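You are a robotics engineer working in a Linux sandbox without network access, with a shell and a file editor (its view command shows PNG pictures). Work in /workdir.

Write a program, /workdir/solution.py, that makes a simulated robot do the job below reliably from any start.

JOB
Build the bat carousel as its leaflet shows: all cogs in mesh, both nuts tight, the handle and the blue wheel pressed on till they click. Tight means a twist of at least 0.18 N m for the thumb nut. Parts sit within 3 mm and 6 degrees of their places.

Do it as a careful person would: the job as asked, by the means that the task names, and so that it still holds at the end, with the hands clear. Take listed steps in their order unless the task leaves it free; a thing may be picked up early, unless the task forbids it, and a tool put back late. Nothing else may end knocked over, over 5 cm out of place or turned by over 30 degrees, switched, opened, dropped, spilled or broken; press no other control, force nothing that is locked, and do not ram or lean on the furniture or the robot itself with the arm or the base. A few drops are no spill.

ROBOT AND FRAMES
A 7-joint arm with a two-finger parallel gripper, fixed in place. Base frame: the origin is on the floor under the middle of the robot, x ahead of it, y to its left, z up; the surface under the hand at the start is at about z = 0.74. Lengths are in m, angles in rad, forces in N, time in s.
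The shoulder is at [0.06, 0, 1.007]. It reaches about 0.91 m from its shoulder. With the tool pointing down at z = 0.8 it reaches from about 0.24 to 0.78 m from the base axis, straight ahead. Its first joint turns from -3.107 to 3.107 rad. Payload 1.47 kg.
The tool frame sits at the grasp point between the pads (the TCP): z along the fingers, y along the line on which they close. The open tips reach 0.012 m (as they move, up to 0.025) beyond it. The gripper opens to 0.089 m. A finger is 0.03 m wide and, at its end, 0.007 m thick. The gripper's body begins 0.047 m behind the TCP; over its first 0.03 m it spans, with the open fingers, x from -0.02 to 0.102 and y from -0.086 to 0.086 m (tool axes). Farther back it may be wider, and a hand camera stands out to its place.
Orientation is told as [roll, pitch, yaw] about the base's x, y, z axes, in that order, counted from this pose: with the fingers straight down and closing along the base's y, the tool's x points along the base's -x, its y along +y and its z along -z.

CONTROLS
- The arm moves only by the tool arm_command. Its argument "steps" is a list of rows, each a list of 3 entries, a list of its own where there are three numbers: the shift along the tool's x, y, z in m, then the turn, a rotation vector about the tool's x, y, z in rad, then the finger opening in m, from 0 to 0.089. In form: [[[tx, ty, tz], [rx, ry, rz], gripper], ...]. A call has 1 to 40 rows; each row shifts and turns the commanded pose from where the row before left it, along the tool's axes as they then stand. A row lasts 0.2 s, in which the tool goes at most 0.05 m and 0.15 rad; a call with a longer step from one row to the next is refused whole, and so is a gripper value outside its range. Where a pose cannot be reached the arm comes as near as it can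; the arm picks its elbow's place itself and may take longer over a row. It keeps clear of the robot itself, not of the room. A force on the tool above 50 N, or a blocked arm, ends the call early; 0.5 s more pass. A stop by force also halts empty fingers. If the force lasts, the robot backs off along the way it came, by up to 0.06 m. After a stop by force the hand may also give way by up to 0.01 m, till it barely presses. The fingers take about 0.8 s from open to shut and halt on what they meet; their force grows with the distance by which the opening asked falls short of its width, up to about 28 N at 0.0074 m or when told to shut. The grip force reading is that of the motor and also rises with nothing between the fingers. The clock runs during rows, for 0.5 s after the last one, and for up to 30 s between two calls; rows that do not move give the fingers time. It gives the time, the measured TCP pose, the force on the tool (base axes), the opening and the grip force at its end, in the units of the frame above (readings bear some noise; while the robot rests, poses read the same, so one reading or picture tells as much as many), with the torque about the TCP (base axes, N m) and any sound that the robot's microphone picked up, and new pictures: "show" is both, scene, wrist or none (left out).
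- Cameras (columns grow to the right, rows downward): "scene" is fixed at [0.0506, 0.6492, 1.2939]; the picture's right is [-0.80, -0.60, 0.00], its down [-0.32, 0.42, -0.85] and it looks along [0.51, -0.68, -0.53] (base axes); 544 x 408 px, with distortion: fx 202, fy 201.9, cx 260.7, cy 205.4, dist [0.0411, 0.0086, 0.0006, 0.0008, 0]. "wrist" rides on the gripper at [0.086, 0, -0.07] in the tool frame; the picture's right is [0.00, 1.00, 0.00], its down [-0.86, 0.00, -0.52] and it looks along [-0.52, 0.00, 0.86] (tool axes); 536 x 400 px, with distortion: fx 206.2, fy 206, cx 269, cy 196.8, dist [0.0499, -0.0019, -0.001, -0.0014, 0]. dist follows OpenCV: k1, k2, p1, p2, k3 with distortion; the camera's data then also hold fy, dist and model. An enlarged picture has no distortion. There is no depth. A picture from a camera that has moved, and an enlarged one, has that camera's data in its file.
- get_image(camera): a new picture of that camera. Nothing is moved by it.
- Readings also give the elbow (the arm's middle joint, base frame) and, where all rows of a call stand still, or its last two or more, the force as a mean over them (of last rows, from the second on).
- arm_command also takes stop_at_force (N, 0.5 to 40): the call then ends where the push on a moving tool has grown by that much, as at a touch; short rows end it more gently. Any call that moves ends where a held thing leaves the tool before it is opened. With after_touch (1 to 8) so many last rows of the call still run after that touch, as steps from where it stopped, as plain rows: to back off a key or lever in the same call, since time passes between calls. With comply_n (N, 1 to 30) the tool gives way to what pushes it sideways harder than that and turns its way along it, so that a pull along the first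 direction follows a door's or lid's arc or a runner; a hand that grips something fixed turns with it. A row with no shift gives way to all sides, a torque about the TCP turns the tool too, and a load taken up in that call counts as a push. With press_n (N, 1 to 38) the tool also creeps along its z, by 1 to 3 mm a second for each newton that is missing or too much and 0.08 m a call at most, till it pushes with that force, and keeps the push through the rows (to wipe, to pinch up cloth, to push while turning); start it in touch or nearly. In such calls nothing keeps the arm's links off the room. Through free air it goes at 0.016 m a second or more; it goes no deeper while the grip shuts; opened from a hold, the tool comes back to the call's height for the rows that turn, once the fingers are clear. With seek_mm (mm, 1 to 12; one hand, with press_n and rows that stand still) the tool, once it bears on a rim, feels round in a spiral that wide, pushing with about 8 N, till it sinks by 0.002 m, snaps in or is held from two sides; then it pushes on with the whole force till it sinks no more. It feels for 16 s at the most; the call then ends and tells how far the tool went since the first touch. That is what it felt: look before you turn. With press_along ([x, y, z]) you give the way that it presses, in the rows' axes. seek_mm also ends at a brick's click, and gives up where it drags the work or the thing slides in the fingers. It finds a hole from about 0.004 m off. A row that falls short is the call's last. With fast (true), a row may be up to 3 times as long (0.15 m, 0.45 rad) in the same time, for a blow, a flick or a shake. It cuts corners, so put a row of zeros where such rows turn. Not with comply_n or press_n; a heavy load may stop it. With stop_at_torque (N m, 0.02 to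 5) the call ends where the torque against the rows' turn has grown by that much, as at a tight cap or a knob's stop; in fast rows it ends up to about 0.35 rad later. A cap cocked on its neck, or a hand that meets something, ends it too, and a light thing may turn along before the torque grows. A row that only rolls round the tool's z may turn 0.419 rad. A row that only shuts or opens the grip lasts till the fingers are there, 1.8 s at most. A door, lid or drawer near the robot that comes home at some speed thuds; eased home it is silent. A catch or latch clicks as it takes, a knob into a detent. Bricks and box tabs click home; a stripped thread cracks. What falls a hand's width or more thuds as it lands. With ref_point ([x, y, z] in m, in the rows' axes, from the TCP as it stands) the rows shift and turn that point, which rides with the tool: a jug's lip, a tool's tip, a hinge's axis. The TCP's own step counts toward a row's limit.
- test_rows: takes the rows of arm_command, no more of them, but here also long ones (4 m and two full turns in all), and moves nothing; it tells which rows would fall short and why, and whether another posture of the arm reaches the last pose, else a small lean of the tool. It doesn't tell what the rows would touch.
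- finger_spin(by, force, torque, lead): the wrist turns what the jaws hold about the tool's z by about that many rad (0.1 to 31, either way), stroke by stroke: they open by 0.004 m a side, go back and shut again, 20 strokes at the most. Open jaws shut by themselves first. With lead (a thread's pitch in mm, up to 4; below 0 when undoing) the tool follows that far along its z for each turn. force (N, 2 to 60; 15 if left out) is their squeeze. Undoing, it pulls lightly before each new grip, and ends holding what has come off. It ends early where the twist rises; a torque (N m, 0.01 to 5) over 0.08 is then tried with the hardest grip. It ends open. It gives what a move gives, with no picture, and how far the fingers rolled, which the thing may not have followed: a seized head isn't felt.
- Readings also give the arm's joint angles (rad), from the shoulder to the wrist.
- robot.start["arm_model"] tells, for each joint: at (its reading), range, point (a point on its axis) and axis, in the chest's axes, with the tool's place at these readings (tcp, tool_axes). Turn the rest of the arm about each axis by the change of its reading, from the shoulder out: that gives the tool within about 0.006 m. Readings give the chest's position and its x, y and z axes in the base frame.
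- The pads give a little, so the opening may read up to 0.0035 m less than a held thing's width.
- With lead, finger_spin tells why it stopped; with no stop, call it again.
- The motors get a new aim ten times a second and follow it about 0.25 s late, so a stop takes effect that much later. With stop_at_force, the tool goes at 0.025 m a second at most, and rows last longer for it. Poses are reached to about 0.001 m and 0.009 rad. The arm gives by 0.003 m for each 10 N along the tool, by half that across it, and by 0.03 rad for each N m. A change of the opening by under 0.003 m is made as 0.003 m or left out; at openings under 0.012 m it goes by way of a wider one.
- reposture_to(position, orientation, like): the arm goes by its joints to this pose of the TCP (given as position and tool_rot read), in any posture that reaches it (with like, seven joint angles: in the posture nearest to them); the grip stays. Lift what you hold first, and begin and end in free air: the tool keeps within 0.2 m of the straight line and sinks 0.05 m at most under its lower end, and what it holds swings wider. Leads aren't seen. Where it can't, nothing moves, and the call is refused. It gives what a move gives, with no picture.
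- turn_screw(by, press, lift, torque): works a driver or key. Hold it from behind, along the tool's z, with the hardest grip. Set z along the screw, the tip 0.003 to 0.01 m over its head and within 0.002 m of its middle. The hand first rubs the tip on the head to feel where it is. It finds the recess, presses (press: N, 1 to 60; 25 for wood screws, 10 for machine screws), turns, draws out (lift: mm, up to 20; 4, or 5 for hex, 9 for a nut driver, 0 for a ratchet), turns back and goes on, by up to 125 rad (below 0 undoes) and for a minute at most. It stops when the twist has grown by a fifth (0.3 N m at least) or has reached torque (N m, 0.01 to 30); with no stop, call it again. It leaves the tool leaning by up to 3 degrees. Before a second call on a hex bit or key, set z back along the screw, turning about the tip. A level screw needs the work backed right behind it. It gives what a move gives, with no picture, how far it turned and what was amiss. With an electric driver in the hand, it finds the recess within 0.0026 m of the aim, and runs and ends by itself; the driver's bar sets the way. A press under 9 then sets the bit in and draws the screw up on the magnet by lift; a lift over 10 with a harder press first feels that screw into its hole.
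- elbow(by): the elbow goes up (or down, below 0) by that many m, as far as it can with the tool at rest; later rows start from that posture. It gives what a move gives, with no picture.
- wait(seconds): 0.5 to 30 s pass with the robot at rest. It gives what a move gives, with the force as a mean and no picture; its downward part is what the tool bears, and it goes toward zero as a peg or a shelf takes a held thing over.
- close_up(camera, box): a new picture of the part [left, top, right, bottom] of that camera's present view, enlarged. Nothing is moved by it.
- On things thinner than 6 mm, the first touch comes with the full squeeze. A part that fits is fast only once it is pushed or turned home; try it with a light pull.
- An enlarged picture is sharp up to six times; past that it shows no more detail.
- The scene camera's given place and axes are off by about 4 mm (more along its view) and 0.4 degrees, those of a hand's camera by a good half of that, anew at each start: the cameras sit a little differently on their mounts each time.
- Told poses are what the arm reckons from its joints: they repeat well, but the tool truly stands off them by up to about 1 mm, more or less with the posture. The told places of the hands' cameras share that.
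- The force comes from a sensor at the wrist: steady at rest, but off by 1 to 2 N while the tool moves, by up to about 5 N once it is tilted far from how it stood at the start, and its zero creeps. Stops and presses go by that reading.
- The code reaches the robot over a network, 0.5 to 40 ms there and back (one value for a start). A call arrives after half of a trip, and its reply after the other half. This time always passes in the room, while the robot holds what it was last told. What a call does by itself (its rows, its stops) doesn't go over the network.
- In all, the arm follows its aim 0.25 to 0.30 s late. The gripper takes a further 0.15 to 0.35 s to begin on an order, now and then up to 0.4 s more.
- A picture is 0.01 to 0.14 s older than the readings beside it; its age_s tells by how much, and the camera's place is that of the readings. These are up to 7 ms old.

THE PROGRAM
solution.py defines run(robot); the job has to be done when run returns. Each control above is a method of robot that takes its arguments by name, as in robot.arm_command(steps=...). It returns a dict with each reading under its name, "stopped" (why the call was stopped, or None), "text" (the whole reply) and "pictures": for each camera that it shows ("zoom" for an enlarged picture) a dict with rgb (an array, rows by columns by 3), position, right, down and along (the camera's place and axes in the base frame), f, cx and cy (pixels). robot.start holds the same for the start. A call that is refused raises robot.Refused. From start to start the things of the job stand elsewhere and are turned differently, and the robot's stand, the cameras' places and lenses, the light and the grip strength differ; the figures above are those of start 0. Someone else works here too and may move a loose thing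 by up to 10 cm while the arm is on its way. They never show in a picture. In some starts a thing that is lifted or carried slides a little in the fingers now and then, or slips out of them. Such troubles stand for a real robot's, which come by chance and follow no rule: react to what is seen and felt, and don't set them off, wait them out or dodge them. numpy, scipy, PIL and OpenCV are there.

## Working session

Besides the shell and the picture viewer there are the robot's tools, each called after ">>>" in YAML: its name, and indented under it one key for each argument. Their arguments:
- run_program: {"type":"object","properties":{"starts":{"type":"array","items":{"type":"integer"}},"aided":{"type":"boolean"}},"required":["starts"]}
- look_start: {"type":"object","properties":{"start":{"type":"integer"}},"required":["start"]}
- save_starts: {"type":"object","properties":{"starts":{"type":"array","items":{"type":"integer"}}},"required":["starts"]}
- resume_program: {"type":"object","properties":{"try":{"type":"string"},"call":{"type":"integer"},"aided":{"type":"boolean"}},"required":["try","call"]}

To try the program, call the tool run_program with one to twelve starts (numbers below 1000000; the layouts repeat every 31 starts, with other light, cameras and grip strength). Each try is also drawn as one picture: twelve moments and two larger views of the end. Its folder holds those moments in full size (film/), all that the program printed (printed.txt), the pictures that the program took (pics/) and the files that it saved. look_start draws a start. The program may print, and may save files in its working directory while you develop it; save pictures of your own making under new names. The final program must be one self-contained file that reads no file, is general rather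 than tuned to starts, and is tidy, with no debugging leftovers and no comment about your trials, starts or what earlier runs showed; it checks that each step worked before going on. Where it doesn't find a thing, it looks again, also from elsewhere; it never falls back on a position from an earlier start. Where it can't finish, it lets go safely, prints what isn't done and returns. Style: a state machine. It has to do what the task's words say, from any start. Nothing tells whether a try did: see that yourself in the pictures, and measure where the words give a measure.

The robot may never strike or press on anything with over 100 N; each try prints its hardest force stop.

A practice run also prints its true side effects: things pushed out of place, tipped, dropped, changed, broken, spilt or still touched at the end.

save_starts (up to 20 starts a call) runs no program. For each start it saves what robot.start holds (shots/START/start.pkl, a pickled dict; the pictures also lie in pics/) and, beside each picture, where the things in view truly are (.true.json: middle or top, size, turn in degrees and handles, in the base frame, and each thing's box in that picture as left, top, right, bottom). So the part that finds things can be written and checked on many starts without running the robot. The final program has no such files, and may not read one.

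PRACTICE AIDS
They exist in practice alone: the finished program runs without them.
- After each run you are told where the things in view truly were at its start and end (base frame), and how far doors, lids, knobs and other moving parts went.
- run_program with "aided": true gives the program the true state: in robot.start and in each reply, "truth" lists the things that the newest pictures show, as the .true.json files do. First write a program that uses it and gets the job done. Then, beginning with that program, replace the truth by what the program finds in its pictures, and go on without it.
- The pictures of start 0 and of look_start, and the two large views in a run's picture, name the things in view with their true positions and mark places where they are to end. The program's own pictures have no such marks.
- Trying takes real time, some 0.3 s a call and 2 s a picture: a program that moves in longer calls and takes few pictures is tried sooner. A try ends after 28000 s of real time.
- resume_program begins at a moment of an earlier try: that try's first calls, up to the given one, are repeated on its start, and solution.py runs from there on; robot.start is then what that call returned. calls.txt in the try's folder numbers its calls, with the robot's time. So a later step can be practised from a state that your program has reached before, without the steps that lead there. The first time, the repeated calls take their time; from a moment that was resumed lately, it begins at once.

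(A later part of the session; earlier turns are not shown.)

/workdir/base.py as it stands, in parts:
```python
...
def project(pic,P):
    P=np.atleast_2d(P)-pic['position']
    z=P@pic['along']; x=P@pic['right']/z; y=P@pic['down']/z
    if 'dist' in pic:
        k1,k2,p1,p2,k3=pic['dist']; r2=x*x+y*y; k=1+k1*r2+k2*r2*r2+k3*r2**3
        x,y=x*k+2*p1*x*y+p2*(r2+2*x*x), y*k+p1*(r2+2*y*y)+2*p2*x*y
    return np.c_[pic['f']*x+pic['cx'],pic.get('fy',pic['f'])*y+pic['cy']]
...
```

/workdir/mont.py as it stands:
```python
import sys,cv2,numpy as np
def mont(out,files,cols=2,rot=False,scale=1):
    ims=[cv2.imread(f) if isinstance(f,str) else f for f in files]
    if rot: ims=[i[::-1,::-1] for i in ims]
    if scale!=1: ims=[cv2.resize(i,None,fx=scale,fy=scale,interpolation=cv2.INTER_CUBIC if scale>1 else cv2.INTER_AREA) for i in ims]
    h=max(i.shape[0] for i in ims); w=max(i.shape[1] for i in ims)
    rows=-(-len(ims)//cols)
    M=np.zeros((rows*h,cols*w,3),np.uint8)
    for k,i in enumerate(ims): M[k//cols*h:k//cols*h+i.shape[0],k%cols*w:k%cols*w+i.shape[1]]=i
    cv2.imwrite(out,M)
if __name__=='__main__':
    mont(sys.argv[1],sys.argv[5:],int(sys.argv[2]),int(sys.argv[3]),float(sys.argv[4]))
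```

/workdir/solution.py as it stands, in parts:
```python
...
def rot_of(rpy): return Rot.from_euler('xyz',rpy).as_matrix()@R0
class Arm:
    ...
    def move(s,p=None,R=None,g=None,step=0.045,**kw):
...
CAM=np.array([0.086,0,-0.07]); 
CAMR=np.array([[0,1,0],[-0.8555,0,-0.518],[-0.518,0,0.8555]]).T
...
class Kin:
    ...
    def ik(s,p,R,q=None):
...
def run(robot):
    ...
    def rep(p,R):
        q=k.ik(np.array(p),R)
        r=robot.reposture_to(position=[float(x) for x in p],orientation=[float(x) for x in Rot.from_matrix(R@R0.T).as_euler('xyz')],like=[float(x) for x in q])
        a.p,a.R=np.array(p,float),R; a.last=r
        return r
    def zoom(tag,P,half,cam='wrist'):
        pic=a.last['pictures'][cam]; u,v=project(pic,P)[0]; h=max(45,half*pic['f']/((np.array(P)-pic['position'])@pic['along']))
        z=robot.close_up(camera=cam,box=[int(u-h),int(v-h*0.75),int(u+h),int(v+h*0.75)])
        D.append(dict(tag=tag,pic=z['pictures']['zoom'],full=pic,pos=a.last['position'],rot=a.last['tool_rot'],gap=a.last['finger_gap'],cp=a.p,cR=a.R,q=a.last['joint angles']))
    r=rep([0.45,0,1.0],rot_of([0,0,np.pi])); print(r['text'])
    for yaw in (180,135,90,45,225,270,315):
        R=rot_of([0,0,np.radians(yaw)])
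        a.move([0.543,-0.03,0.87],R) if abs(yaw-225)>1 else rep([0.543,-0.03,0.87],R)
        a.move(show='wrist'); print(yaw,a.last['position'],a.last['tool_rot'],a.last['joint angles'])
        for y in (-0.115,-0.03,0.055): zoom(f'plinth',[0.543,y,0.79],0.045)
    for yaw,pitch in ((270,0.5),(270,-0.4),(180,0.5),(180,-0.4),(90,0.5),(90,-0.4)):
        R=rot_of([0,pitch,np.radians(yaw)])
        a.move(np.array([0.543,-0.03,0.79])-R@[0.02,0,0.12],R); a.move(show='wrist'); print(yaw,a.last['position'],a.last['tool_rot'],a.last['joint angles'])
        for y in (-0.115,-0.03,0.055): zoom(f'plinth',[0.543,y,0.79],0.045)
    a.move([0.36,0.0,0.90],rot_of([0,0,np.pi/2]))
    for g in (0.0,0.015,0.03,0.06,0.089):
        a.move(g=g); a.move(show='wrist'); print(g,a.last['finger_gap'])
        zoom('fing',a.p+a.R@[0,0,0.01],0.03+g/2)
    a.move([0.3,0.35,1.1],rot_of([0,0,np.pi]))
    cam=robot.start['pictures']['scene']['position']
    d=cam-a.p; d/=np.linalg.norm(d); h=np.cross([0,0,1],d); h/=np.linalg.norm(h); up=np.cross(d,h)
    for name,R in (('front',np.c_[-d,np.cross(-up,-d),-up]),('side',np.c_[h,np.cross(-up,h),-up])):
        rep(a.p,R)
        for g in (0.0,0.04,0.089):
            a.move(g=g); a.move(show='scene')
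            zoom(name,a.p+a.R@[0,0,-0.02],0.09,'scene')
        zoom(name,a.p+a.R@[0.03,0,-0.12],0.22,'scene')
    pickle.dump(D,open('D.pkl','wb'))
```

>>> run_program:
  starts: [0]
  aided: true

```text
start 0: the program crashed; ended at 29 s after 46 calls; force stops 0; side effects: none; picture: runs/006_start0/film.png
truly, at the start (base frame, m): orange cog middle [0.683, 0.315, 0.776], turned 32.0 degrees; white cog middle [0.381, 0.181, 0.751], turned -121.0 degrees; green cog middle [0.497, 0.354, 0.751], turned -109.0 degrees; purple cog middle [0.74, -0.011, 0.779], turned 132.0 degrees; spacer pillar middle [0.738, 0.233, 0.761], turned -136.0 degrees; spacer pillar middle [0.714, 0.046, 0.761], turned 85.0 degrees; bridge bar middle [0.668, -0.03, 0.763], turned -90.0 degrees; flying bat middle [0.693, -0.19, 0.772], turned -90.0 degrees; flying bat middle [0.693, -0.322, 0.772], turned -90.0 degrees; thumb nut middle [0.483, -0.342, 0.756], turned -102.0 degrees; thumb nut middle [0.46, -0.215, 0.751], turned 88.0 degrees; winding handle middle [0.751, -0.173, 0.757], turned 3.0 degrees; bat wheel middle [0.564, -0.258, 0.768], turned -70.0 degrees; carousel plinth middle [0.543, -0.03, 0.782], turned -90.0 degrees; bat carousel board middle [0.618, -0.03, 0.75], turned -90.0 degrees
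truly, at the end (base frame, m): orange cog middle [0.683, 0.315, 0.776], turned 32.0 degrees; white cog middle [0.381, 0.181, 0.751], turned -121.0 degrees; green cog middle [0.497, 0.354, 0.751], turned -109.0 degrees; purple cog middle [0.74, -0.011, 0.779], turned 132.0 degrees; spacer pillar middle [0.738, 0.233, 0.761], turned -136.0 degrees; spacer pillar middle [0.714, 0.046, 0.761], turned 85.0 degrees; bridge bar middle [0.668, -0.03, 0.763], turned -90.0 degrees; flying bat middle [0.693, -0.19, 0.772], turned -90.0 degrees; flying bat middle [0.693, -0.256, 0.772], turned -90.0 degrees; flying bat middle [0.693, -0.322, 0.772], turned -90.0 degrees; thumb nut middle [0.483, -0.342, 0.756], turned -102.0 degrees; thumb nut middle [0.46, -0.215, 0.751], turned 88.0 degrees; winding handle middle [0.751, -0.173, 0.757], turned 3.0 degrees; bat wheel middle [0.564, -0.258, 0.768], turned -70.0 degrees; carousel plinth middle [0.543, -0.03, 0.782], turned -90.0 degrees; bat carousel board middle [0.618, -0.03, 0.75], turned -90.0 degrees
time_s: 3.4
position: [0.45, -0.0, 1.0]
tool_rot: [-0.002, 0.002, -3.136]
force: [-0.1, -0.1, -0.2]
wrist_torque: [0.01, -0.01, 0.0]
finger_gap: 0.0888
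grip_force: 0.1
joint angles: [-0.016, -0.288, 0.012, 2.243, 0.005, 1.187, -0.01]
elbow: [0.0271, 0.001, 1.3028]
chest position: [-0.0, 0.0001, 1.0071]
chest axes: [[1.0, 0.0, 0.0], [0.0, 1.0, 0.0], [0.0, 0.0, 1.0]]
180 [0.5424, -0.0302, 0.87] [-0.002, 0.002, -3.138] [-0.044, 0.168, -0.019, 2.133, 0.007, 0.84, -0.07]
135 [0.5426, -0.0298, 0.8701] [-0.003, 0.002, 2.356] [0.019, 0.166, -0.084, 2.135, 0.019, 0.838, 0.709]
90 [0.543, -0.0296, 0.8701] [-0.004, 0.002, 1.572] [0.082, 0.168, -0.147, 2.135, 0.03, 0.838, 1.487]
45 [0.5432, -0.0299, 0.8703] [0.0, -0.004, 0.784] [0.143, 0.171, -0.213, 2.131, 0.052, 0.841, 2.257]
225 [0.5427, -0.0298, 0.8703] [-0.002, -0.003, -2.356] [-0.106, 0.169, 0.045, 2.128, -0.012, 0.848, -0.838]
270 [0.5429, -0.0299, 0.8702] [0.0, -0.002, -1.569] [-0.168, 0.169, 0.11, 2.131, -0.026, 0.843, -1.616]
315 [0.5432, -0.0301, 0.8704] [0.0, -0.002, -0.787] [-0.23, 0.169, 0.175, 2.131, -0.04, 0.841, -2.386]
270 [0.543, -0.1046, 0.8859] [0.0, 0.499, -1.566] [-0.468, 0.316, 0.07, 1.902, 0.471, 1.176, -2.217]
270 [0.5431, -0.0013, 0.9082] [-0.002, -0.399, -1.571] [0.007, 0.159, 0.161, 2.047, -0.483, 1.063, -1.14]
Traceback (most recent call last):
  File "solution.py", line 89, in run
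    for y in (-0.115,-0.03,0.055): zoom(f'plinth',[0.543,y,0.79],0.045)
                                   ~~~~^^^^^^^^^^^^^^^^^^^^^^^^^^^^^^^^
  File "solution.py", line 78, in zoom
    z=robot.close_up(camera=cam,box=[int(u-h),int(v-h*0.75),int(u+h),int(v+h*0.75)])
Refused: -10 is not a number from 0 to 400
```

```bash
cd /workdir; python3 - <<'E'
s=open('solution.py').read()
s=s.replace("        z=robot.close_up(camera=cam,box=[int(u-h),int(v-h*0.75),int(u+h),int(v+h*0.75)])","        H,W=pic['rgb'].shape[:2]; h=min(h,W/2-3); u=np.clip(u,h,W-h); v=np.clip(v,h*.75,H-h*.75)\n        z=robot.close_up(camera=cam,box=[int(u-h),int(v-h*0.75),int(u+h),int(v+h*0.75)])")
s=s.replace("; print(yaw,a.last['position'],a.last['tool_rot'],a.last['joint angles'])","").replace("; print(r['text'])","")
open('solution.py','w').write(s)
E
```

```text
(no output)
```

>>> run_program:
  starts: [0]
  aided: true

```text
start 0: the program crashed; ended at 66 s after 94 calls; force stops 0; side effects: none; picture: runs/007_start0/film.png
truly, at the start (base frame, m): orange cog middle [0.683, 0.315, 0.776], turned 32.0 degrees; white cog middle [0.381, 0.181, 0.751], turned -121.0 degrees; green cog middle [0.497, 0.354, 0.751], turned -109.0 degrees; purple cog middle [0.74, -0.011, 0.779], turned 132.0 degrees; spacer pillar middle [0.738, 0.233, 0.761], turned -136.0 degrees; spacer pillar middle [0.714, 0.046, 0.761], turned 85.0 degrees; bridge bar middle [0.668, -0.03, 0.763], turned -90.0 degrees; flying bat middle [0.693, -0.19, 0.772], turned -90.0 degrees; flying bat middle [0.693, -0.322, 0.772], turned -90.0 degrees; thumb nut middle [0.483, -0.342, 0.756], turned -102.0 degrees; thumb nut middle [0.46, -0.215, 0.751], turned 88.0 degrees; winding handle middle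 [0.751, -0.173, 0.757], turned 3.0 degrees; bat wheel middle [0.564, -0.258, 0.768], turned -70.0 degrees; carousel plinth middle [0.543, -0.03, 0.782], turned -90.0 degrees; bat carousel board middle [0.618, -0.03, 0.75], turned -90.0 degrees
truly, at the end (base frame, m): orange cog middle [0.683, 0.315, 0.776], turned 32.0 degrees; white cog middle [0.381, 0.181, 0.751], turned -121.0 degrees; green cog middle [0.497, 0.354, 0.751], turned -109.0 degrees; purple cog middle [0.74, -0.011, 0.779], turned 132.0 degrees; spacer pillar middle [0.738, 0.233, 0.761], turned -136.0 degrees; spacer pillar middle [0.714, 0.046, 0.761], turned 85.0 degrees; bridge bar middle [0.668, -0.03, 0.763], turned -90.0 degrees; flying bat middle [0.693, -0.19, 0.772], turned -90.0 degrees; flying bat middle [0.693, -0.256, 0.772], turned -90.0 degrees; thumb nut middle [0.483, -0.342, 0.756], turned -102.0 degrees; thumb nut middle [0.46, -0.215, 0.751], turned 88.0 degrees; winding handle middle [0.751, -0.173, 0.757], turned 3.0 degrees; bat wheel middle [0.564, -0.258, 0.768], turned -70.0 degrees
0.0 0.0
0.015 0.0149
0.03 0.03
0.06 0.06
0.089 0.0888
Traceback (most recent call last):
  File "solution.py", line 99, in run
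    rep(a.p,R)
    ~~~^^^^^^^
  File "solution.py", line 73, in rep
    r=robot.reposture_to(position=[float(x) for x in p],orientation=[float(x) for x in Rot.from_matrix(R@R0.T).as_euler('xyz')],like=[float(x) for x in q])
                                                                                                                                                        ^
TypeError: 'NoneType' object is not iterable
```

```bash
cd /workdir; python3 - <<'E'
import pickle,glob
from mont import mont
D=pickle.load(open(sorted(glob.glob('runs/*/D.pkl'))[-1],'rb'))
mont('v/a.png',[d['pic']['rgb'][:,:,::-1] for d in D if d['tag'] in('front','side')],4,0,0.85)
mont('v/b.png',[d['pic']['rgb'][:,:,::-1] for d in D if d['tag'] in('fing',)],3,0,0.85)
E
```

```text
Traceback (most recent call last):
  File "<stdin>", line 3, in <module>
IndexError: list index out of range
```

View /workdir/v/a.png

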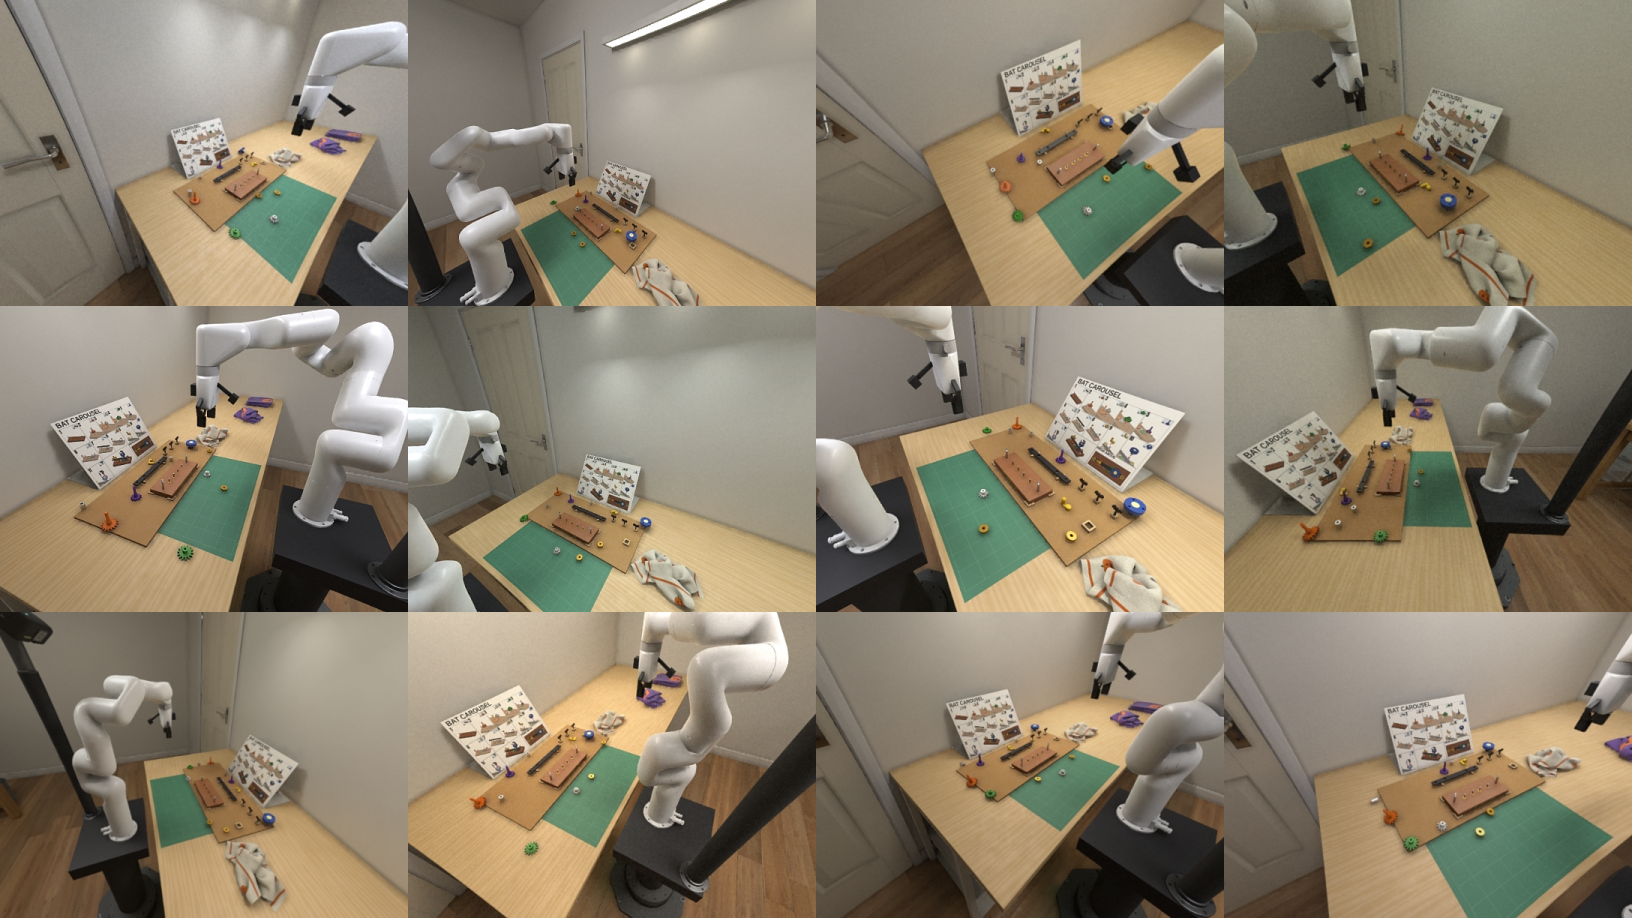

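View /workdir/v/b.png

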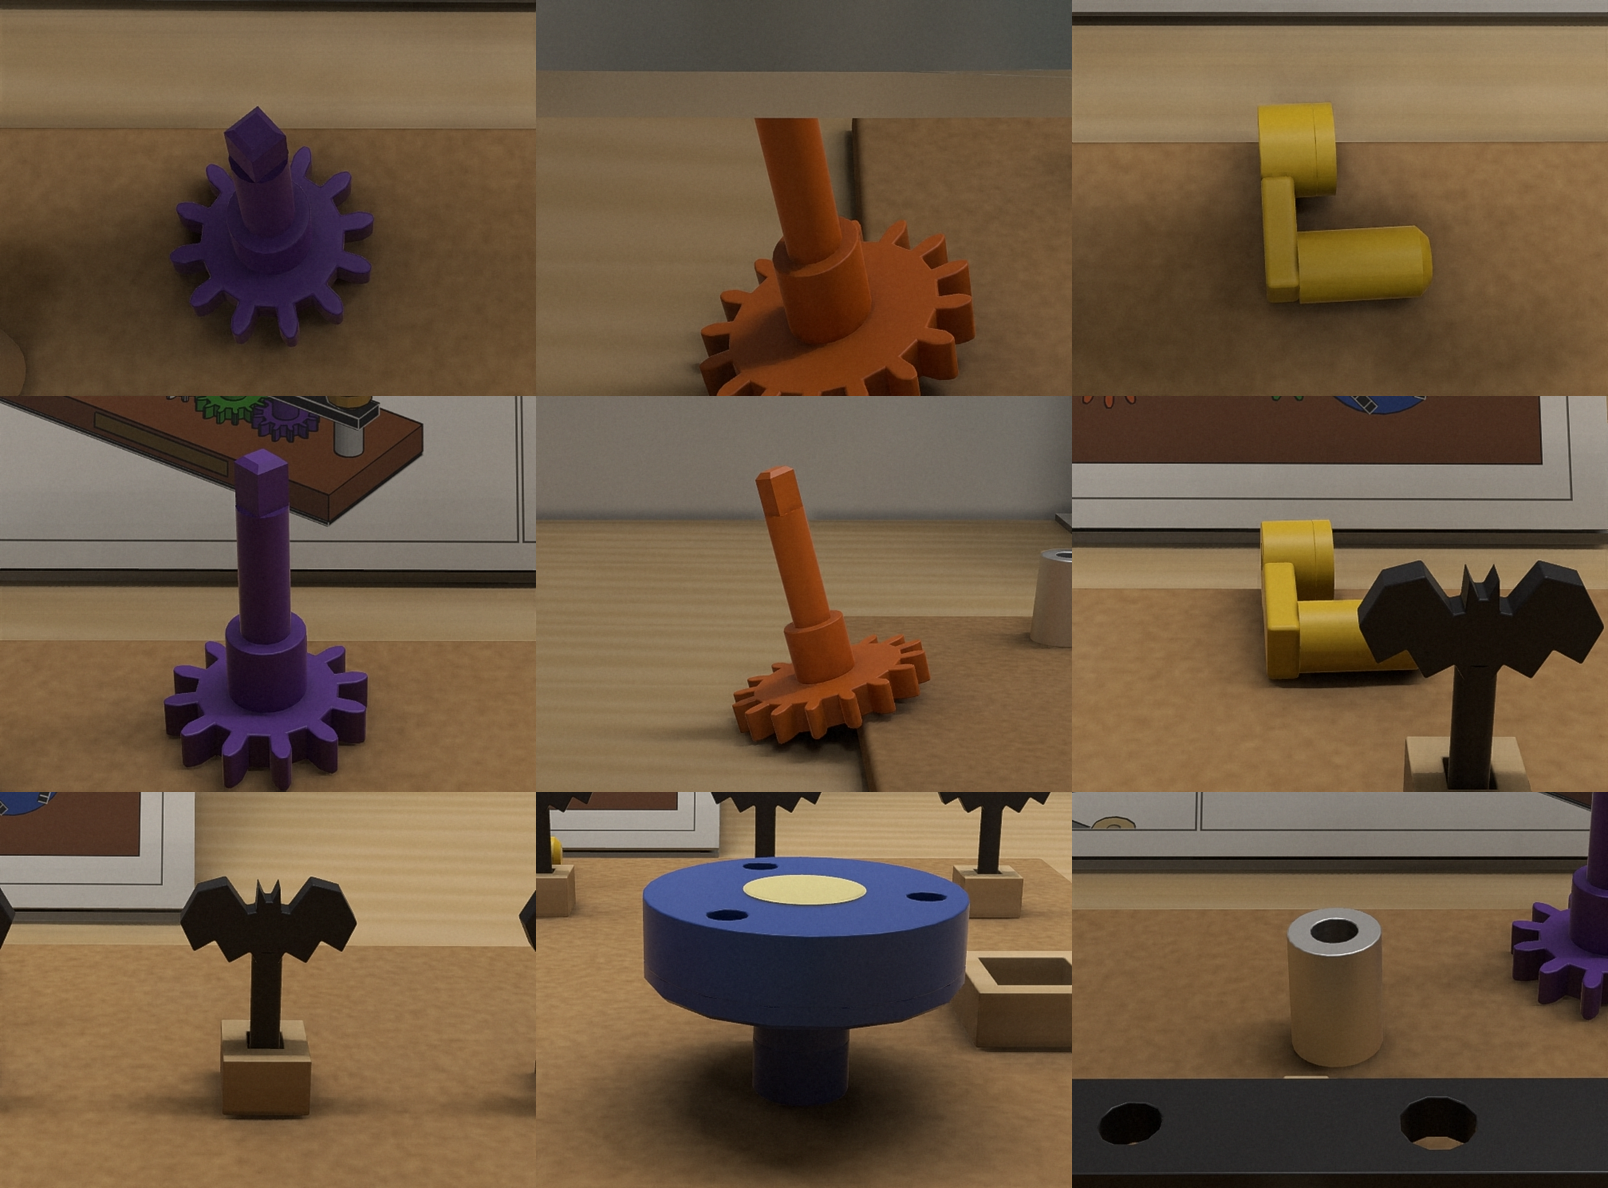

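```bash
cd /workdir; python3 - <<'E'
s=open('solution.py').read()
s=s.replace("like=[float(x) for x in q])","**({} if q is None else dict(like=[float(x) for x in q])))")
s=s.replace("    a.move([0.3,0.35,1.1],rot_of([0,0,np.pi]))\n","""    T={'purple':[0.74,-0.011,0.779],'spacer':[0.714,0.046,0.761],'bridge':[0.668,0.05,0.765],'bridge2':[0.668,-0.11,0.765],'handle':[0.751,-0.173,0.757],'bat':[0.693,-0.19,0.772],'wheel':[0.564,-0.258,0.768],'nut1':[0.483,-0.342,0.756],'white':[0.381,0.181,0.751],'green':[0.497,0.354,0.751],'orange':[0.683,0.315,0.776]}
    for n,P in T.items():
        P=np.array(P); az=np.arctan2(P[1],P[0]-0.06)
        for yaw,pitch in ((0.45,-0.45),(0.6,0.3),(1.6,-0.3),(-1.6,-0.3),(-0.45,-0.45)):
            R=rot_of([0,pitch,yaw+az]); d=R@CAMR@np.array([0,-np.sin(0.2),np.cos(0.2)])
            p=P-d*0.18-R@CAM
            if k.ik(p,R) is None: continue
            try:
                if Rot.from_matrix(a.R.T@R).magnitude()>1.3 or np.linalg.norm(p-a.p)>0.2 or yaw==0.45: 
                    a.move(a.p+[0,0,0.06]); rep(p+[0,0,0.06],R)
                a.move(p,R); a.move(show='wrist'); zoom(n,P,0.045)
            except robot.Refused as e: print(n,yaw,e)
    pickle.dump(D,open('D.pkl','wb'))
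    rep([0.3,0.35,1.1],rot_of([0,0,np.pi]))
""")
open('solution.py','w').write(s)
E
```

```text
(no output)
```

>>> run_program:
  starts: [0]
  aided: true

```text
start 0: the program ran to its end; ended at 309 s after 284 calls; force stops 0; side effects: none; picture: runs/008_start0/film.png
truly, at the start (base frame, m): orange cog middle [0.683, 0.315, 0.776], turned 32.0 degrees; white cog middle [0.381, 0.181, 0.751], turned -121.0 degrees; green cog middle [0.497, 0.354, 0.751], turned -109.0 degrees; purple cog middle [0.74, -0.011, 0.779], turned 132.0 degrees; spacer pillar middle [0.738, 0.233, 0.761], turned -136.0 degrees; spacer pillar middle [0.714, 0.046, 0.761], turned 85.0 degrees; bridge bar middle [0.668, -0.03, 0.763], turned -90.0 degrees; flying bat middle [0.693, -0.19, 0.772], turned -90.0 degrees; flying bat middle [0.693, -0.322, 0.772], turned -90.0 degrees; thumb nut middle [0.483, -0.342, 0.756], turned -102.0 degrees; thumb nut middle [0.46, -0.215, 0.751], turned 88.0 degrees; winding handle middle [0.751, -0.173, 0.757], turned 3.0 degrees; bat wheel middle [0.564, -0.258, 0.768], turned -70.0 degrees; carousel plinth middle [0.543, -0.03, 0.782], turned -90.0 degrees; bat carousel board middle [0.618, -0.03, 0.75], turned -90.0 degrees
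truly, at the end (base frame, m): orange cog middle [0.683, 0.315, 0.776], turned 32.0 degrees; white cog middle [0.381, 0.181, 0.751], turned -121.0 degrees; green cog middle [0.497, 0.354, 0.751], turned -109.0 degrees; purple cog middle [0.74, -0.011, 0.779], turned 132.0 degrees; spacer pillar middle [0.738, 0.233, 0.761], turned -136.0 degrees; spacer pillar middle [0.714, 0.046, 0.761], turned 85.0 degrees; bridge bar middle [0.668, -0.03, 0.763], turned -90.0 degrees; flying bat middle [0.693, -0.19, 0.772], turned -90.0 degrees; flying bat middle [0.693, -0.256, 0.772], turned -90.0 degrees; flying bat middle [0.693, -0.322, 0.772], turned -90.0 degrees; thumb nut middle [0.483, -0.342, 0.756], turned -102.0 degrees; thumb nut middle [0.46, -0.215, 0.751], turned 88.0 degrees; bat wheel middle [0.564, -0.258, 0.768], turned -70.0 degrees
0.0 0.0
0.015 0.0149
0.03 0.03
0.06 0.06
0.089 0.0888
orange -1.6 it found no way there; nothing moved
```

```bash
cd /workdir; cp runs/008_start0/D.pkl D0.pkl; python3 - <<'E'
import pickle,glob
from mont import mont
D=pickle.load(open('D0.pkl','rb'))
print(len(D),[d['tag'] for d in D[39:]])
L=[d['pic']['rgb'][:,:,::-1] for d in D if d['tag'] in('front','side')]
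F=[d['pic']['rgb'][:,:,::-1] for d in D if d['tag'] in('fing',)]
mont('v/a.png',L[:4]+[L[4],L[7],F[0],F[2]],4,0,0.8)
E
```

```text
97 ['fing', 'fing', 'fing', 'fing', 'fing', 'purple', 'purple', 'purple', 'purple', 'spacer', 'spacer', 'spacer', 'spacer', 'bridge', 'bridge', 'bridge', 'bridge', 'bridge2', 'bridge2', 'bridge2', 'bridge2', 'handle', 'handle', 'bat', 'bat', 'bat', 'bat', 'wheel', 'wheel', 'wheel', 'wheel', 'wheel', 'nut1', 'nut1', 'nut1', 'nut1', 'nut1', 'white', 'white', 'white', 'white', 'white', 'green', 'green', 'green', 'green', 'green', 'orange', 'orange', 'orange', 'front', 'front', 'front', 'front', 'side', 'side', 'side', 'side']
```

View /workdir/v/a.png

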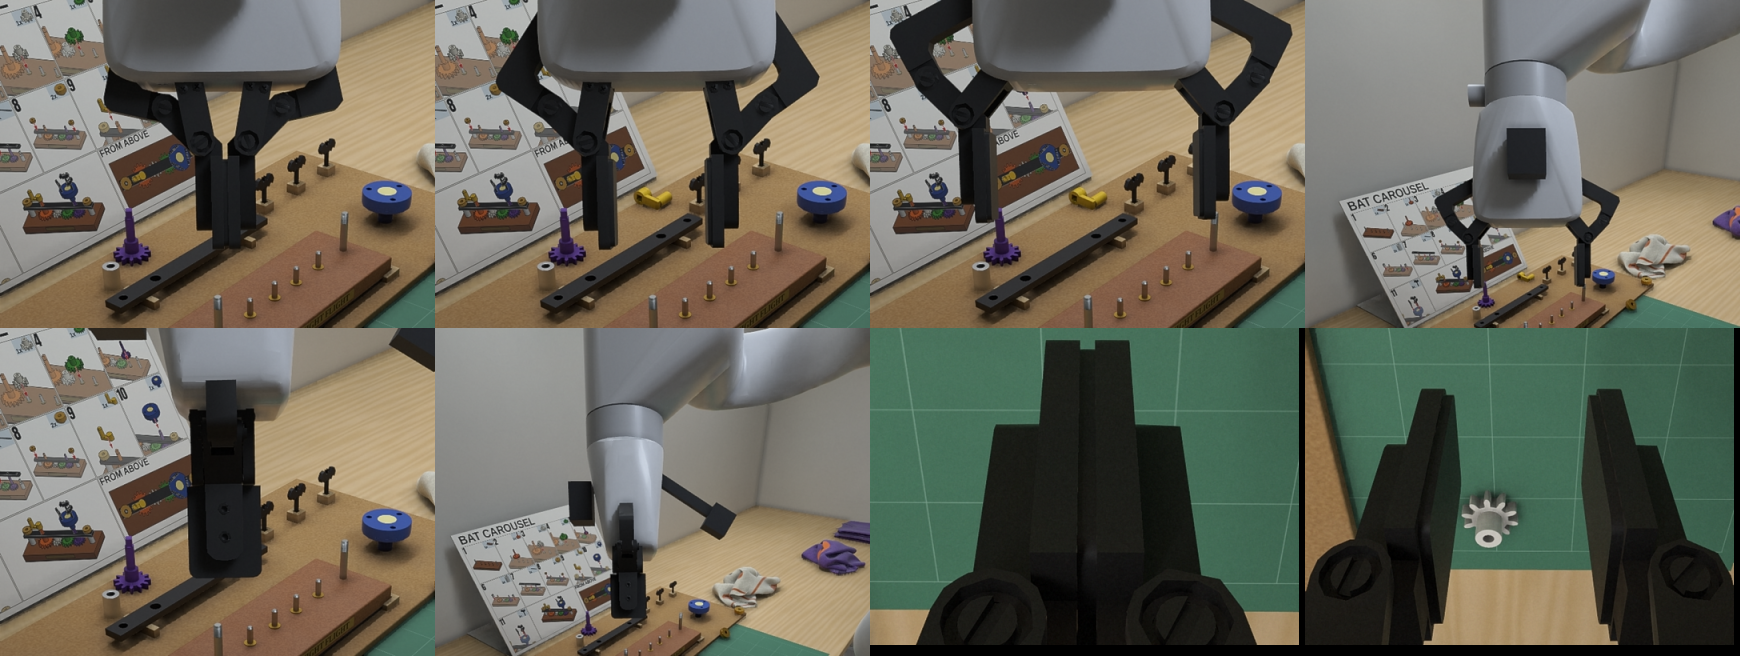

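```bash
cd /workdir; cat > dev.py <<'E'
import pickle,glob,numpy as np,cv2
from mont import mont
exec(open('base.py').read())
np.set_printoptions(precision=4,suppress=True,linewidth=160)
def rectify(pic,O,U,V,ur,vr,s,grid=10,gain=1):
    """plane O+u*U+v*V (mm), s px per mm"""
    u,v=np.meshgrid(np.arange(ur[0],ur[1],1/s),np.arange(vr[0],vr[1],1/s))
    P=O+(u[...,None]*U+v[...,None]*V)/1000
    uv=project(pic,P.reshape(-1,3)).reshape(*u.shape,2).astype(np.float32)
    im=cv2.remap(np.ascontiguousarray(pic['rgb'][:,:,::-1]),uv[...,0],uv[...,1],cv2.INTER_CUBIC)
    if gain!=1: im=(255*(im/255.)**(1/gain)).astype(np.uint8)
    o=im.copy()
    for a in range(int(np.ceil(ur[0]/grid))*grid,int(ur[1]),grid):
        x=int(round((a-ur[0])*s)); cv2.line(o,(x,0),(x,9999),(0,255,255),1); cv2.putText(im,str(a),(x+2,12),0,0.38,(0,0,255),1);cv2.putText(o,str(a),(x+2,12),0,0.38,(0,0,255),1)
    for a in range(int(np.ceil(vr[0]/grid))*grid,int(vr[1]),grid):
        y=int(round((a-vr[0])*s)); cv2.line(o,(0,y),(9999,y),(0,255,255),1); cv2.putText(im,str(a),(2,y-2),0,0.38,(0,0,255),1);cv2.putText(o,str(a),(2,y-2),0,0.38,(0,0,255),1)
    return cv2.addWeighted(im,0.7,o,0.3,0)
E
python3 - <<'E'
from dev import *
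D=pickle.load(open('D0.pkl','rb'))
L=[d for d in D if d['tag'] in('front','side')]
out=[]
for i in (0,1,2):
    d=L[i]; R=rot_of(d['rot']); out.append(rectify(d['pic'],np.array(d['pos'])+R@[-0.01,0,0],R[:,1],R[:,2],(-10,95),(-85,35),4.5,gain=1.6))
d=L[4]; R=rot_of(d['rot']); out.append(rectify(d['pic'],np.array(d['pos']),R[:,0],R[:,2],(-50,55),(-85,35),4.5,gain=1.6))
for i,ax in ((7,0),(3,1)):
    d=L[i]; R=rot_of(d['rot']); out.append(rectify(d['pic'],np.array(d['pos']),R[:,ax],R[:,2],(-100,135),(-235,35),2,grid=20))
mont('v/a.png',out,3)
E
```

```text
(no output)
```

View /workdir/v/a.png

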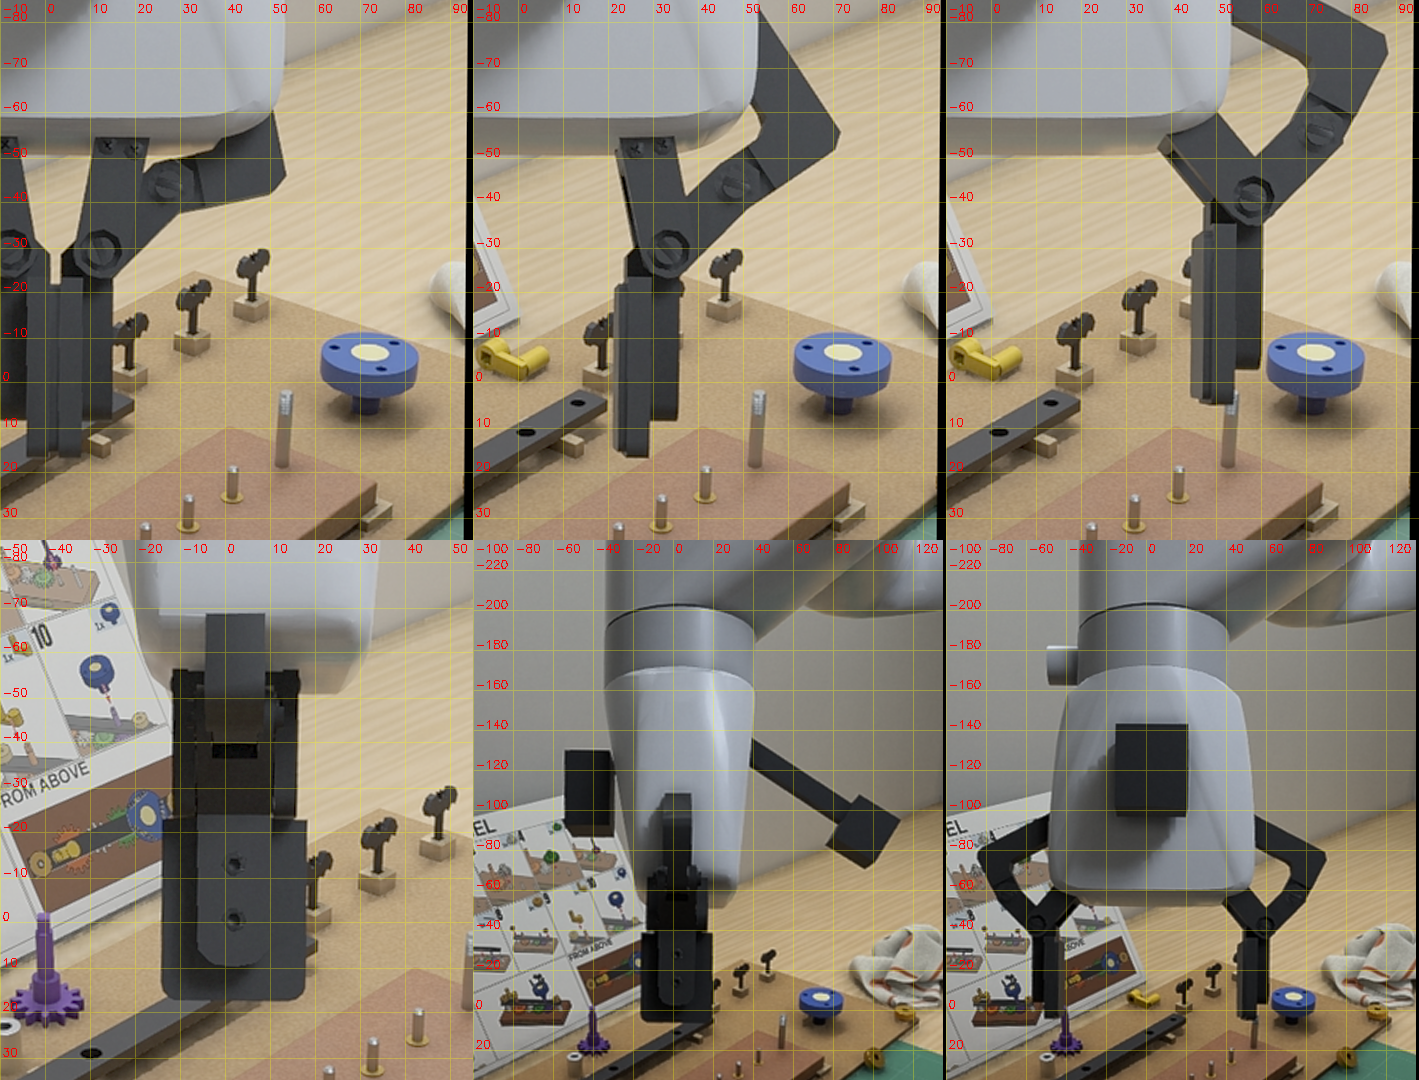

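```bash
cd /workdir; cat > src/10_geom.py <<'E'
import itertools
import math

import cv2
import numpy as np
from scipy import ndimage
from scipy.spatial import cKDTree
from scipy.spatial.transform import Rotation

MM = 0.001
DEG = math.pi / 180
X, Y, Z = np.eye(3)
DOWN = np.diag([-1.0, 1.0, -1.0])       # the tool's axes at roll = pitch = yaw = 0


# ---------------------------------------------------------------- geometry

def unit(v):
    return v / (np.linalg.norm(v, axis=-1, keepdims=True) + 1e-15)


def turn(vector):
    """Rotation matrix of a rotation vector."""
    return Rotation.from_rotvec(vector).as_matrix()


def turn_of(matrix):
    return Rotation.from_matrix(matrix).as_rotvec()


def angle(a, b):
    return math.acos(np.clip(unit(a) @ unit(b), -1, 1))


def swing(a, b):
    """The shortest rotation that takes direction a to direction b."""
    axis = np.cross(a, b)
    if np.linalg.norm(axis) < 1e-9:
        axis = np.cross(a, X if abs(a[0]) < 0.9 else Y)
    return turn(unit(axis) * angle(a, b))


def wrap(value, period=2 * math.pi):
    return (value + period / 2) % period - period / 2


class Pose:
    """A frame: its origin p and its axes, the columns of R."""

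    def __init__(self, p=(0, 0, 0), R=np.eye(3)):
        self.p, self.R = np.array(p, float), np.array(R, float)

    def __call__(self, points):
        return np.asarray(points) @ self.R.T + self.p

    def __matmul__(self, other):
        return Pose(self(other.p), self.R @ other.R)

    def inverse(self):
        return Pose(-self.p @ self.R, self.R.T)

    def local(self, points):
        return (np.asarray(points) - self.p) @ self.R

    def shifted(self, by):
        return Pose(self.p + by, self.R)

    def spun(self, by):
        """The same frame, turned about its own z."""
        return Pose(self.p, self.R @ turn(Z * by))

    @property
    def axis(self):
        return self.R[:, 2]

    @property
    def tilt(self):
        return angle(self.axis, Z)

    @property
    def heading(self):
        R = swing(self.axis, Z) @ self.R
        return math.atan2(R[1, 0], R[0, 0])


def lathe(profile, sides=32, at=(0, 0, 0), phase=0.0):
    """A solid from (radius, height) pairs that run out along the foot, up, and in along the top."""
    a = phase + np.arange(sides) * 2 * math.pi / sides
    return np.array([np.c_[r * np.cos(a), r * np.sin(a), np.full(sides, z)] for r, z in profile]) + at


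def rod(r, z0, z1, **shape):
    return lathe([(0, z0), (r, z0), (r, z1), (0, z1)], **shape)


def tube(bore, r, z0, z1, **shape):
    return lathe([(bore, z0), (r, z0), (r, z1), (bore, z1)], **shape)


def prism(outline, z0, z1, hub=None):
    """A solid from a counter-clockwise outline, all of which is in sight of hub."""
    outline = np.array(outline, float)
    core = np.broadcast_to(outline.mean(0) if hub is None else hub, outline.shape)
    rings = ((core, z0), (outline, z0), (outline, z1), (core, z1))
    return np.array([np.c_[ring, np.full(len(ring), z)] for ring, z in rings])


def block(x0, x1, y0, y1, z0, z1):
    return prism([(x0, y0), (x1, y0), (x1, y1), (x0, y1)], z0, z1)


class Mesh:
    """Solids (given in mm) as faces that hide things and as points on the edges that a camera may see."""

    def __init__(self, solids, spacing=1.0):
        quads, ends, faces, count = [], [], [], 0
        for solid in solids:
            a = solid * MM
            b = np.roll(a, -1, 1)
            quads.append(np.stack([a, b, np.roll(b, -1, 0), np.roll(a, -1, 0)], 2).reshape(-1, 4, 3))
            index = count + np.arange(a.shape[0] * a.shape[1]).reshape(a.shape[:2])
            count += index.size
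            for other, way in ((b, 0), (np.roll(a, -1, 0), 1)):
                ends.append(np.stack([a, other], 2).reshape(-1, 2, 3))
                faces.append(np.stack([index, np.roll(index, 1, way)], 2).reshape(-1, 2))
        self.quads, ends, faces = np.concatenate(quads), np.concatenate(ends), np.concatenate(faces)
        across = np.cross(self.quads[:, 2] - self.quads[:, 0], self.quads[:, 3] - self.quads[:, 1])
        self.areas = np.linalg.norm(across, axis=1) / 2
        self.normals = unit(across) * (self.areas > 1e-12)[:, None]
        self.offsets = np.sum(self.normals * self.quads[:, 0], 1)
        length = np.linalg.norm(ends[:, 1] - ends[:, 0], axis=1)
        bend = np.sum(self.normals[faces[:, 0]] * self.normals[faces[:, 1]], 1)
        real = (length > 0.2 * MM) & (bend < 0.9999) & (self.areas[faces].min(1) > 1e-12)
        pieces = np.where(real, np.maximum(1, np.round(length / (spacing * MM))), 0).astype(int)
        edge = np.repeat(np.arange(len(ends)), pieces)
        along = (np.arange(len(edge)) - (np.cumsum(pieces) - pieces)[edge] + 0.5) / pieces[edge]
        self.points = ends[edge, 0] + along[:, None] * (ends[edge, 1] - ends[edge, 0])
        self.tangents = unit(ends[edge, 1] - ends[edge, 0])
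        self.lengths = length[edge] / pieces[edge]
        self.faces = faces[edge]
        self.crease = bend[edge] < math.cos(33 * DEG)
        self.corners = np.unique(self.quads.reshape(-1, 3).round(5), axis=0)
        self.middle = (self.corners.min(0) + self.corners.max(0)) / 2
        self.radius = np.linalg.norm(self.corners - self.middle, axis=1).max()

    def hides(self, points, eye):
        """Which points lie behind this mesh, seen from eye (all in the mesh's frame)."""
        front = self.normals @ eye - self.offsets > 1e-9
        corners = (self.quads[front] - eye).astype(np.float32)
        rays = (points - eye).astype(np.float32)
        hit = points @ self.normals[front].T - self.offsets[front] < -0.1 * MM
        for k in range(4):
            hit &= rays @ np.cross(corners[:, k], corners[:, (k + 1) % 4]).T <= 0
        return hit.any(1)

    def edges(self, eye, most=None):
        """Indices of the edge points that can be seen from eye, and which of them are outline."""
        front = (self.normals @ eye - self.offsets > 0)[self.faces]
        outline = front[:, 0] != front[:, 1]
        index = np.flatnonzero(outline | (self.crease & front[:, 0]))
        if most and len(index) > most:
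            index = index[(np.arange(most) * len(index) / most).astype(int)]
        index = index[~self.hides(self.points[index], eye)]
        return index, outline[index]
E
cat > fitdev.py <<'E'
from dev import *
exec(open('src/10_geom.py').read())
from scipy.optimize import least_squares
class V:
    def __init__(s,d):
        s.pic=d['pic']; p=s.pic
        s.told=Pose(p['position'],Rotation.from_matrix(np.c_[p['right'],p['down'],p['along']]).as_matrix())
        s.img=cv2.GaussianBlur(np.sqrt(p['rgb'].astype(np.float32)+4)*16,(0,0),0.8)
        s.f,s.c=p['f'],np.array([p['cx'],p['cy']]); s.tag=d['tag']; s.d=d
    def cam(s,c): return s.told@Pose(c[:3]*MM,turn(c[3:6]*MM*10))
    def proj(s,P,c):
        q=s.cam(c).local(P); return q[:,:2]/q[:,2:]*s.f*(1+(c[6]*1e-3 if len(c)>6 else 0))+s.c
def search(v,uv,n,reach):
    t=np.arange(-reach-1,reach+1.01,0.5); tang=n[:,::-1]*[1,-1]; prof=0
    for k in(-1.5,0,1.5):
        g=(uv[:,None]+t[None,:,None]*n[:,None]+k*tang[:,None]).astype(np.float32)
        prof=prof+cv2.remap(v.img,g[...,0],g[...,1],cv2.INTER_LINEAR,borderMode=cv2.BORDER_REPLICATE)/3
    G=np.linalg.norm(prof[:,2:]-prof[:,:-2],axis=2); t=t[1:-1]
    pk=(G[:,1:-1]>=G[:,2:])&(G[:,1:-1]>G[:,:-2]); S=G[:,1:-1]/(G[:,1:-1]+6)*pk*np.exp(-0.5*(t[1:-1]/(0.6*reach))**2)
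    j=S.argmax(1)+1; i=np.arange(len(uv)); a,b,c=G[i,j-1],G[i,j],G[i,j+1]
    off=t[j]+0.25*(a-c)/np.minimum(a-2*b+c,-1e-6)
    w=np.clip((b-2.5)/6,0,1)*(S.max(1)>0)
    return off,w
def joint(groups,dims,free,cam,freecam=False,reaches=(14,8,5,3,2,2),verbose=True):
    """groups: list of [views, build(dims)->solids, pose, dofmask]"""
    for reach in reaches:
        obs=[];rows=[];res=[];W=[]
        nf=len(free); nc=len(cam) if freecam else 0; N=nf+nc+6*len(groups)
        for gi,(views,build,pose,mask) in enumerate(groups):
            m=Mesh(build(dims),0.7); dP=[]
            for k in free:
                m2=Mesh(build({**dims,k:dims[k]+1e-5}),0.7)
                dP.append((m2.points-m.points)/1e-5 if m2.points.shape==m.points.shape else 0*m.points)
            for v in views:
                idx,out=m.edges(pose.local(v.cam(cam).p)); P=pose(m.points[idx]); uv=v.proj(P,cam)
                ok=(uv>6).all(1)&(uv<np.array(v.img.shape[1::-1])-6).all(1); idx,P,uv=idx[ok],P[ok],uv[ok]
                if len(idx)<5: continue
                tg=unit(v.proj(P+m.tangents[idx]@pose.R.T*1e-4,cam)-uv); n=tg[:,::-1]*[1,-1]
                off,w=search(v,uv,n,reach)
                J=np.zeros((len(P),N)); dn=lambda Q,c=cam:np.sum((v.proj(Q,c)-uv)*n,1)
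                for j in range(nf): J[:,j]=dn(P+dP[j][idx]@pose.R.T*1e-2)/1e-2
                for j in range(nc): J[:,nf+j]=dn(P,cam+np.eye(len(cam))[j]*1e-2)/1e-2
                for j in range(3):
                    J[:,nf+nc+6*gi+j]=dn(P+np.eye(3)[j]*1e-5)/1e-2*mask[j]
                    J[:,nf+nc+6*gi+3+j]=dn(P+np.cross(np.eye(3)[j]*1e-4,P-pose.p))/1e-2*mask[3+j]
                rows.append(J);res.append(off);W.append(w*np.minimum(m.lengths[idx]/0.0007,1))
        J=np.concatenate(rows);r=np.concatenate(res);W=np.concatenate(W);x=np.zeros(N)
        for it in range(8):
            w=W/(1+((r-J@x)/(0.3*reach))**2)**2
            x=np.linalg.solve(J.T@(J*w[:,None])+np.eye(N)*20,J.T@(w*r))
        for j,k in enumerate(free): dims[k]+=x[j]
        if nc: cam=cam+x[nf:nf+nc]
        for gi,g in enumerate(groups):
            y=x[nf+nc+6*gi:][:6]; g[2]=Pose(g[2].p+y[:3]*MM,turn(y[3:]*0.01)@g[2].R)
    e=r-J@x
    if verbose: print('med err px',np.median(np.abs(e[W>0.3])).round(2),{k:round(float(dims[k]),2) for k in free})
    return cam
def overlay(v,m,pose,cam,gain=1.4):
    im=(255*(v.pic['rgb'][:,:,::-1]/255.)**(1/gain)).astype(np.uint8).copy()
    idx,out=m.edges(pose.local(v.cam(cam).p))
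    for u in v.proj(pose(m.points[idx]),cam): cv2.circle(im,tuple((u*16).astype(int)),10,(255,255,0),-1,cv2.LINE_AA,4)
    return im[::-1,::-1]
D=pickle.load(open('D0.pkl','rb')); VS=[V(d) for d in D]
def views(*t): return [v for v in VS if v.tag in t]
E
python3 - <<'E'
from fitdev import *
def plinth(d):
    S=[block(-d['L'],d['L'],-d['W'],d['W'],-15,0)]
    for k in ('a','b','c','d'):
        S+=[rod(d['wr'],0,d['wh'],at=(d[k],0,0)),lathe([(0,0),(d['pr'],0),(d['pr'],d['pc']),(d['pt'],d['ph']),(0,d['ph'])],at=(d[k],0,0))]
    for k in (-1,1): S+=[lathe([(0,0),(d['sr'],0),(d['sr'],d['sc']),(d['st'],d['sh']),(0,d['sh'])],at=(k*d['s'],0,0))]
    return S
d=dict(L=125,W=50,a=-57,b=-18,c=18,d=57,wr=6,wh=1,pr=3,pc=16.5,pt=2,ph=18,sr=4,sc=43.5,st=3,sh=45,s=105)
d={k:float(v) for k,v in d.items()}
g=[[views('plinth'),plinth,Pose([0.543,-0.03,0.771],turn(-Z*np.pi/2)),np.ones(6)]]
cam=joint(g,d,[],np.zeros(6),True,(25,25,20,15,12))
cam=joint(g,d,list(d),cam,True,(15,15,12,10,8,6,5,4,4))
print(cam,g[0][2].p,turn_of(g[0][2].R))
m=Mesh(plinth(d)); mont('v/a.png',[overlay(g[0][0][i],m,g[0][2],cam) for i in (0,1,8,23,27,32)],3)
pickle.dump((cam,d),open('cam0.pkl','wb'))
E
```

```text
med err px 1.3 {}
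med err px 0.51 {'L': 124.21, 'W': 49.5, 'a': -57.64, 'b': -18.23, 'c': 18.19, 'd': 57.6, 'wr': 5.96, 'wh': 1.2, 'pr': 2.98, 'pc': 17.92, 'pt': 2.99, 'ph': 17.91, 'sr': 3.99, 'sc': 43.67, 'st': 3.01, 'sh': 45.15, 's': 105.04}
[-0.3576  0.8491 -2.1818  0.1465  0.2481 -0.4575] [ 0.5426 -0.0303  0.7706] [-0.001  -0.0018 -1.5656]
```

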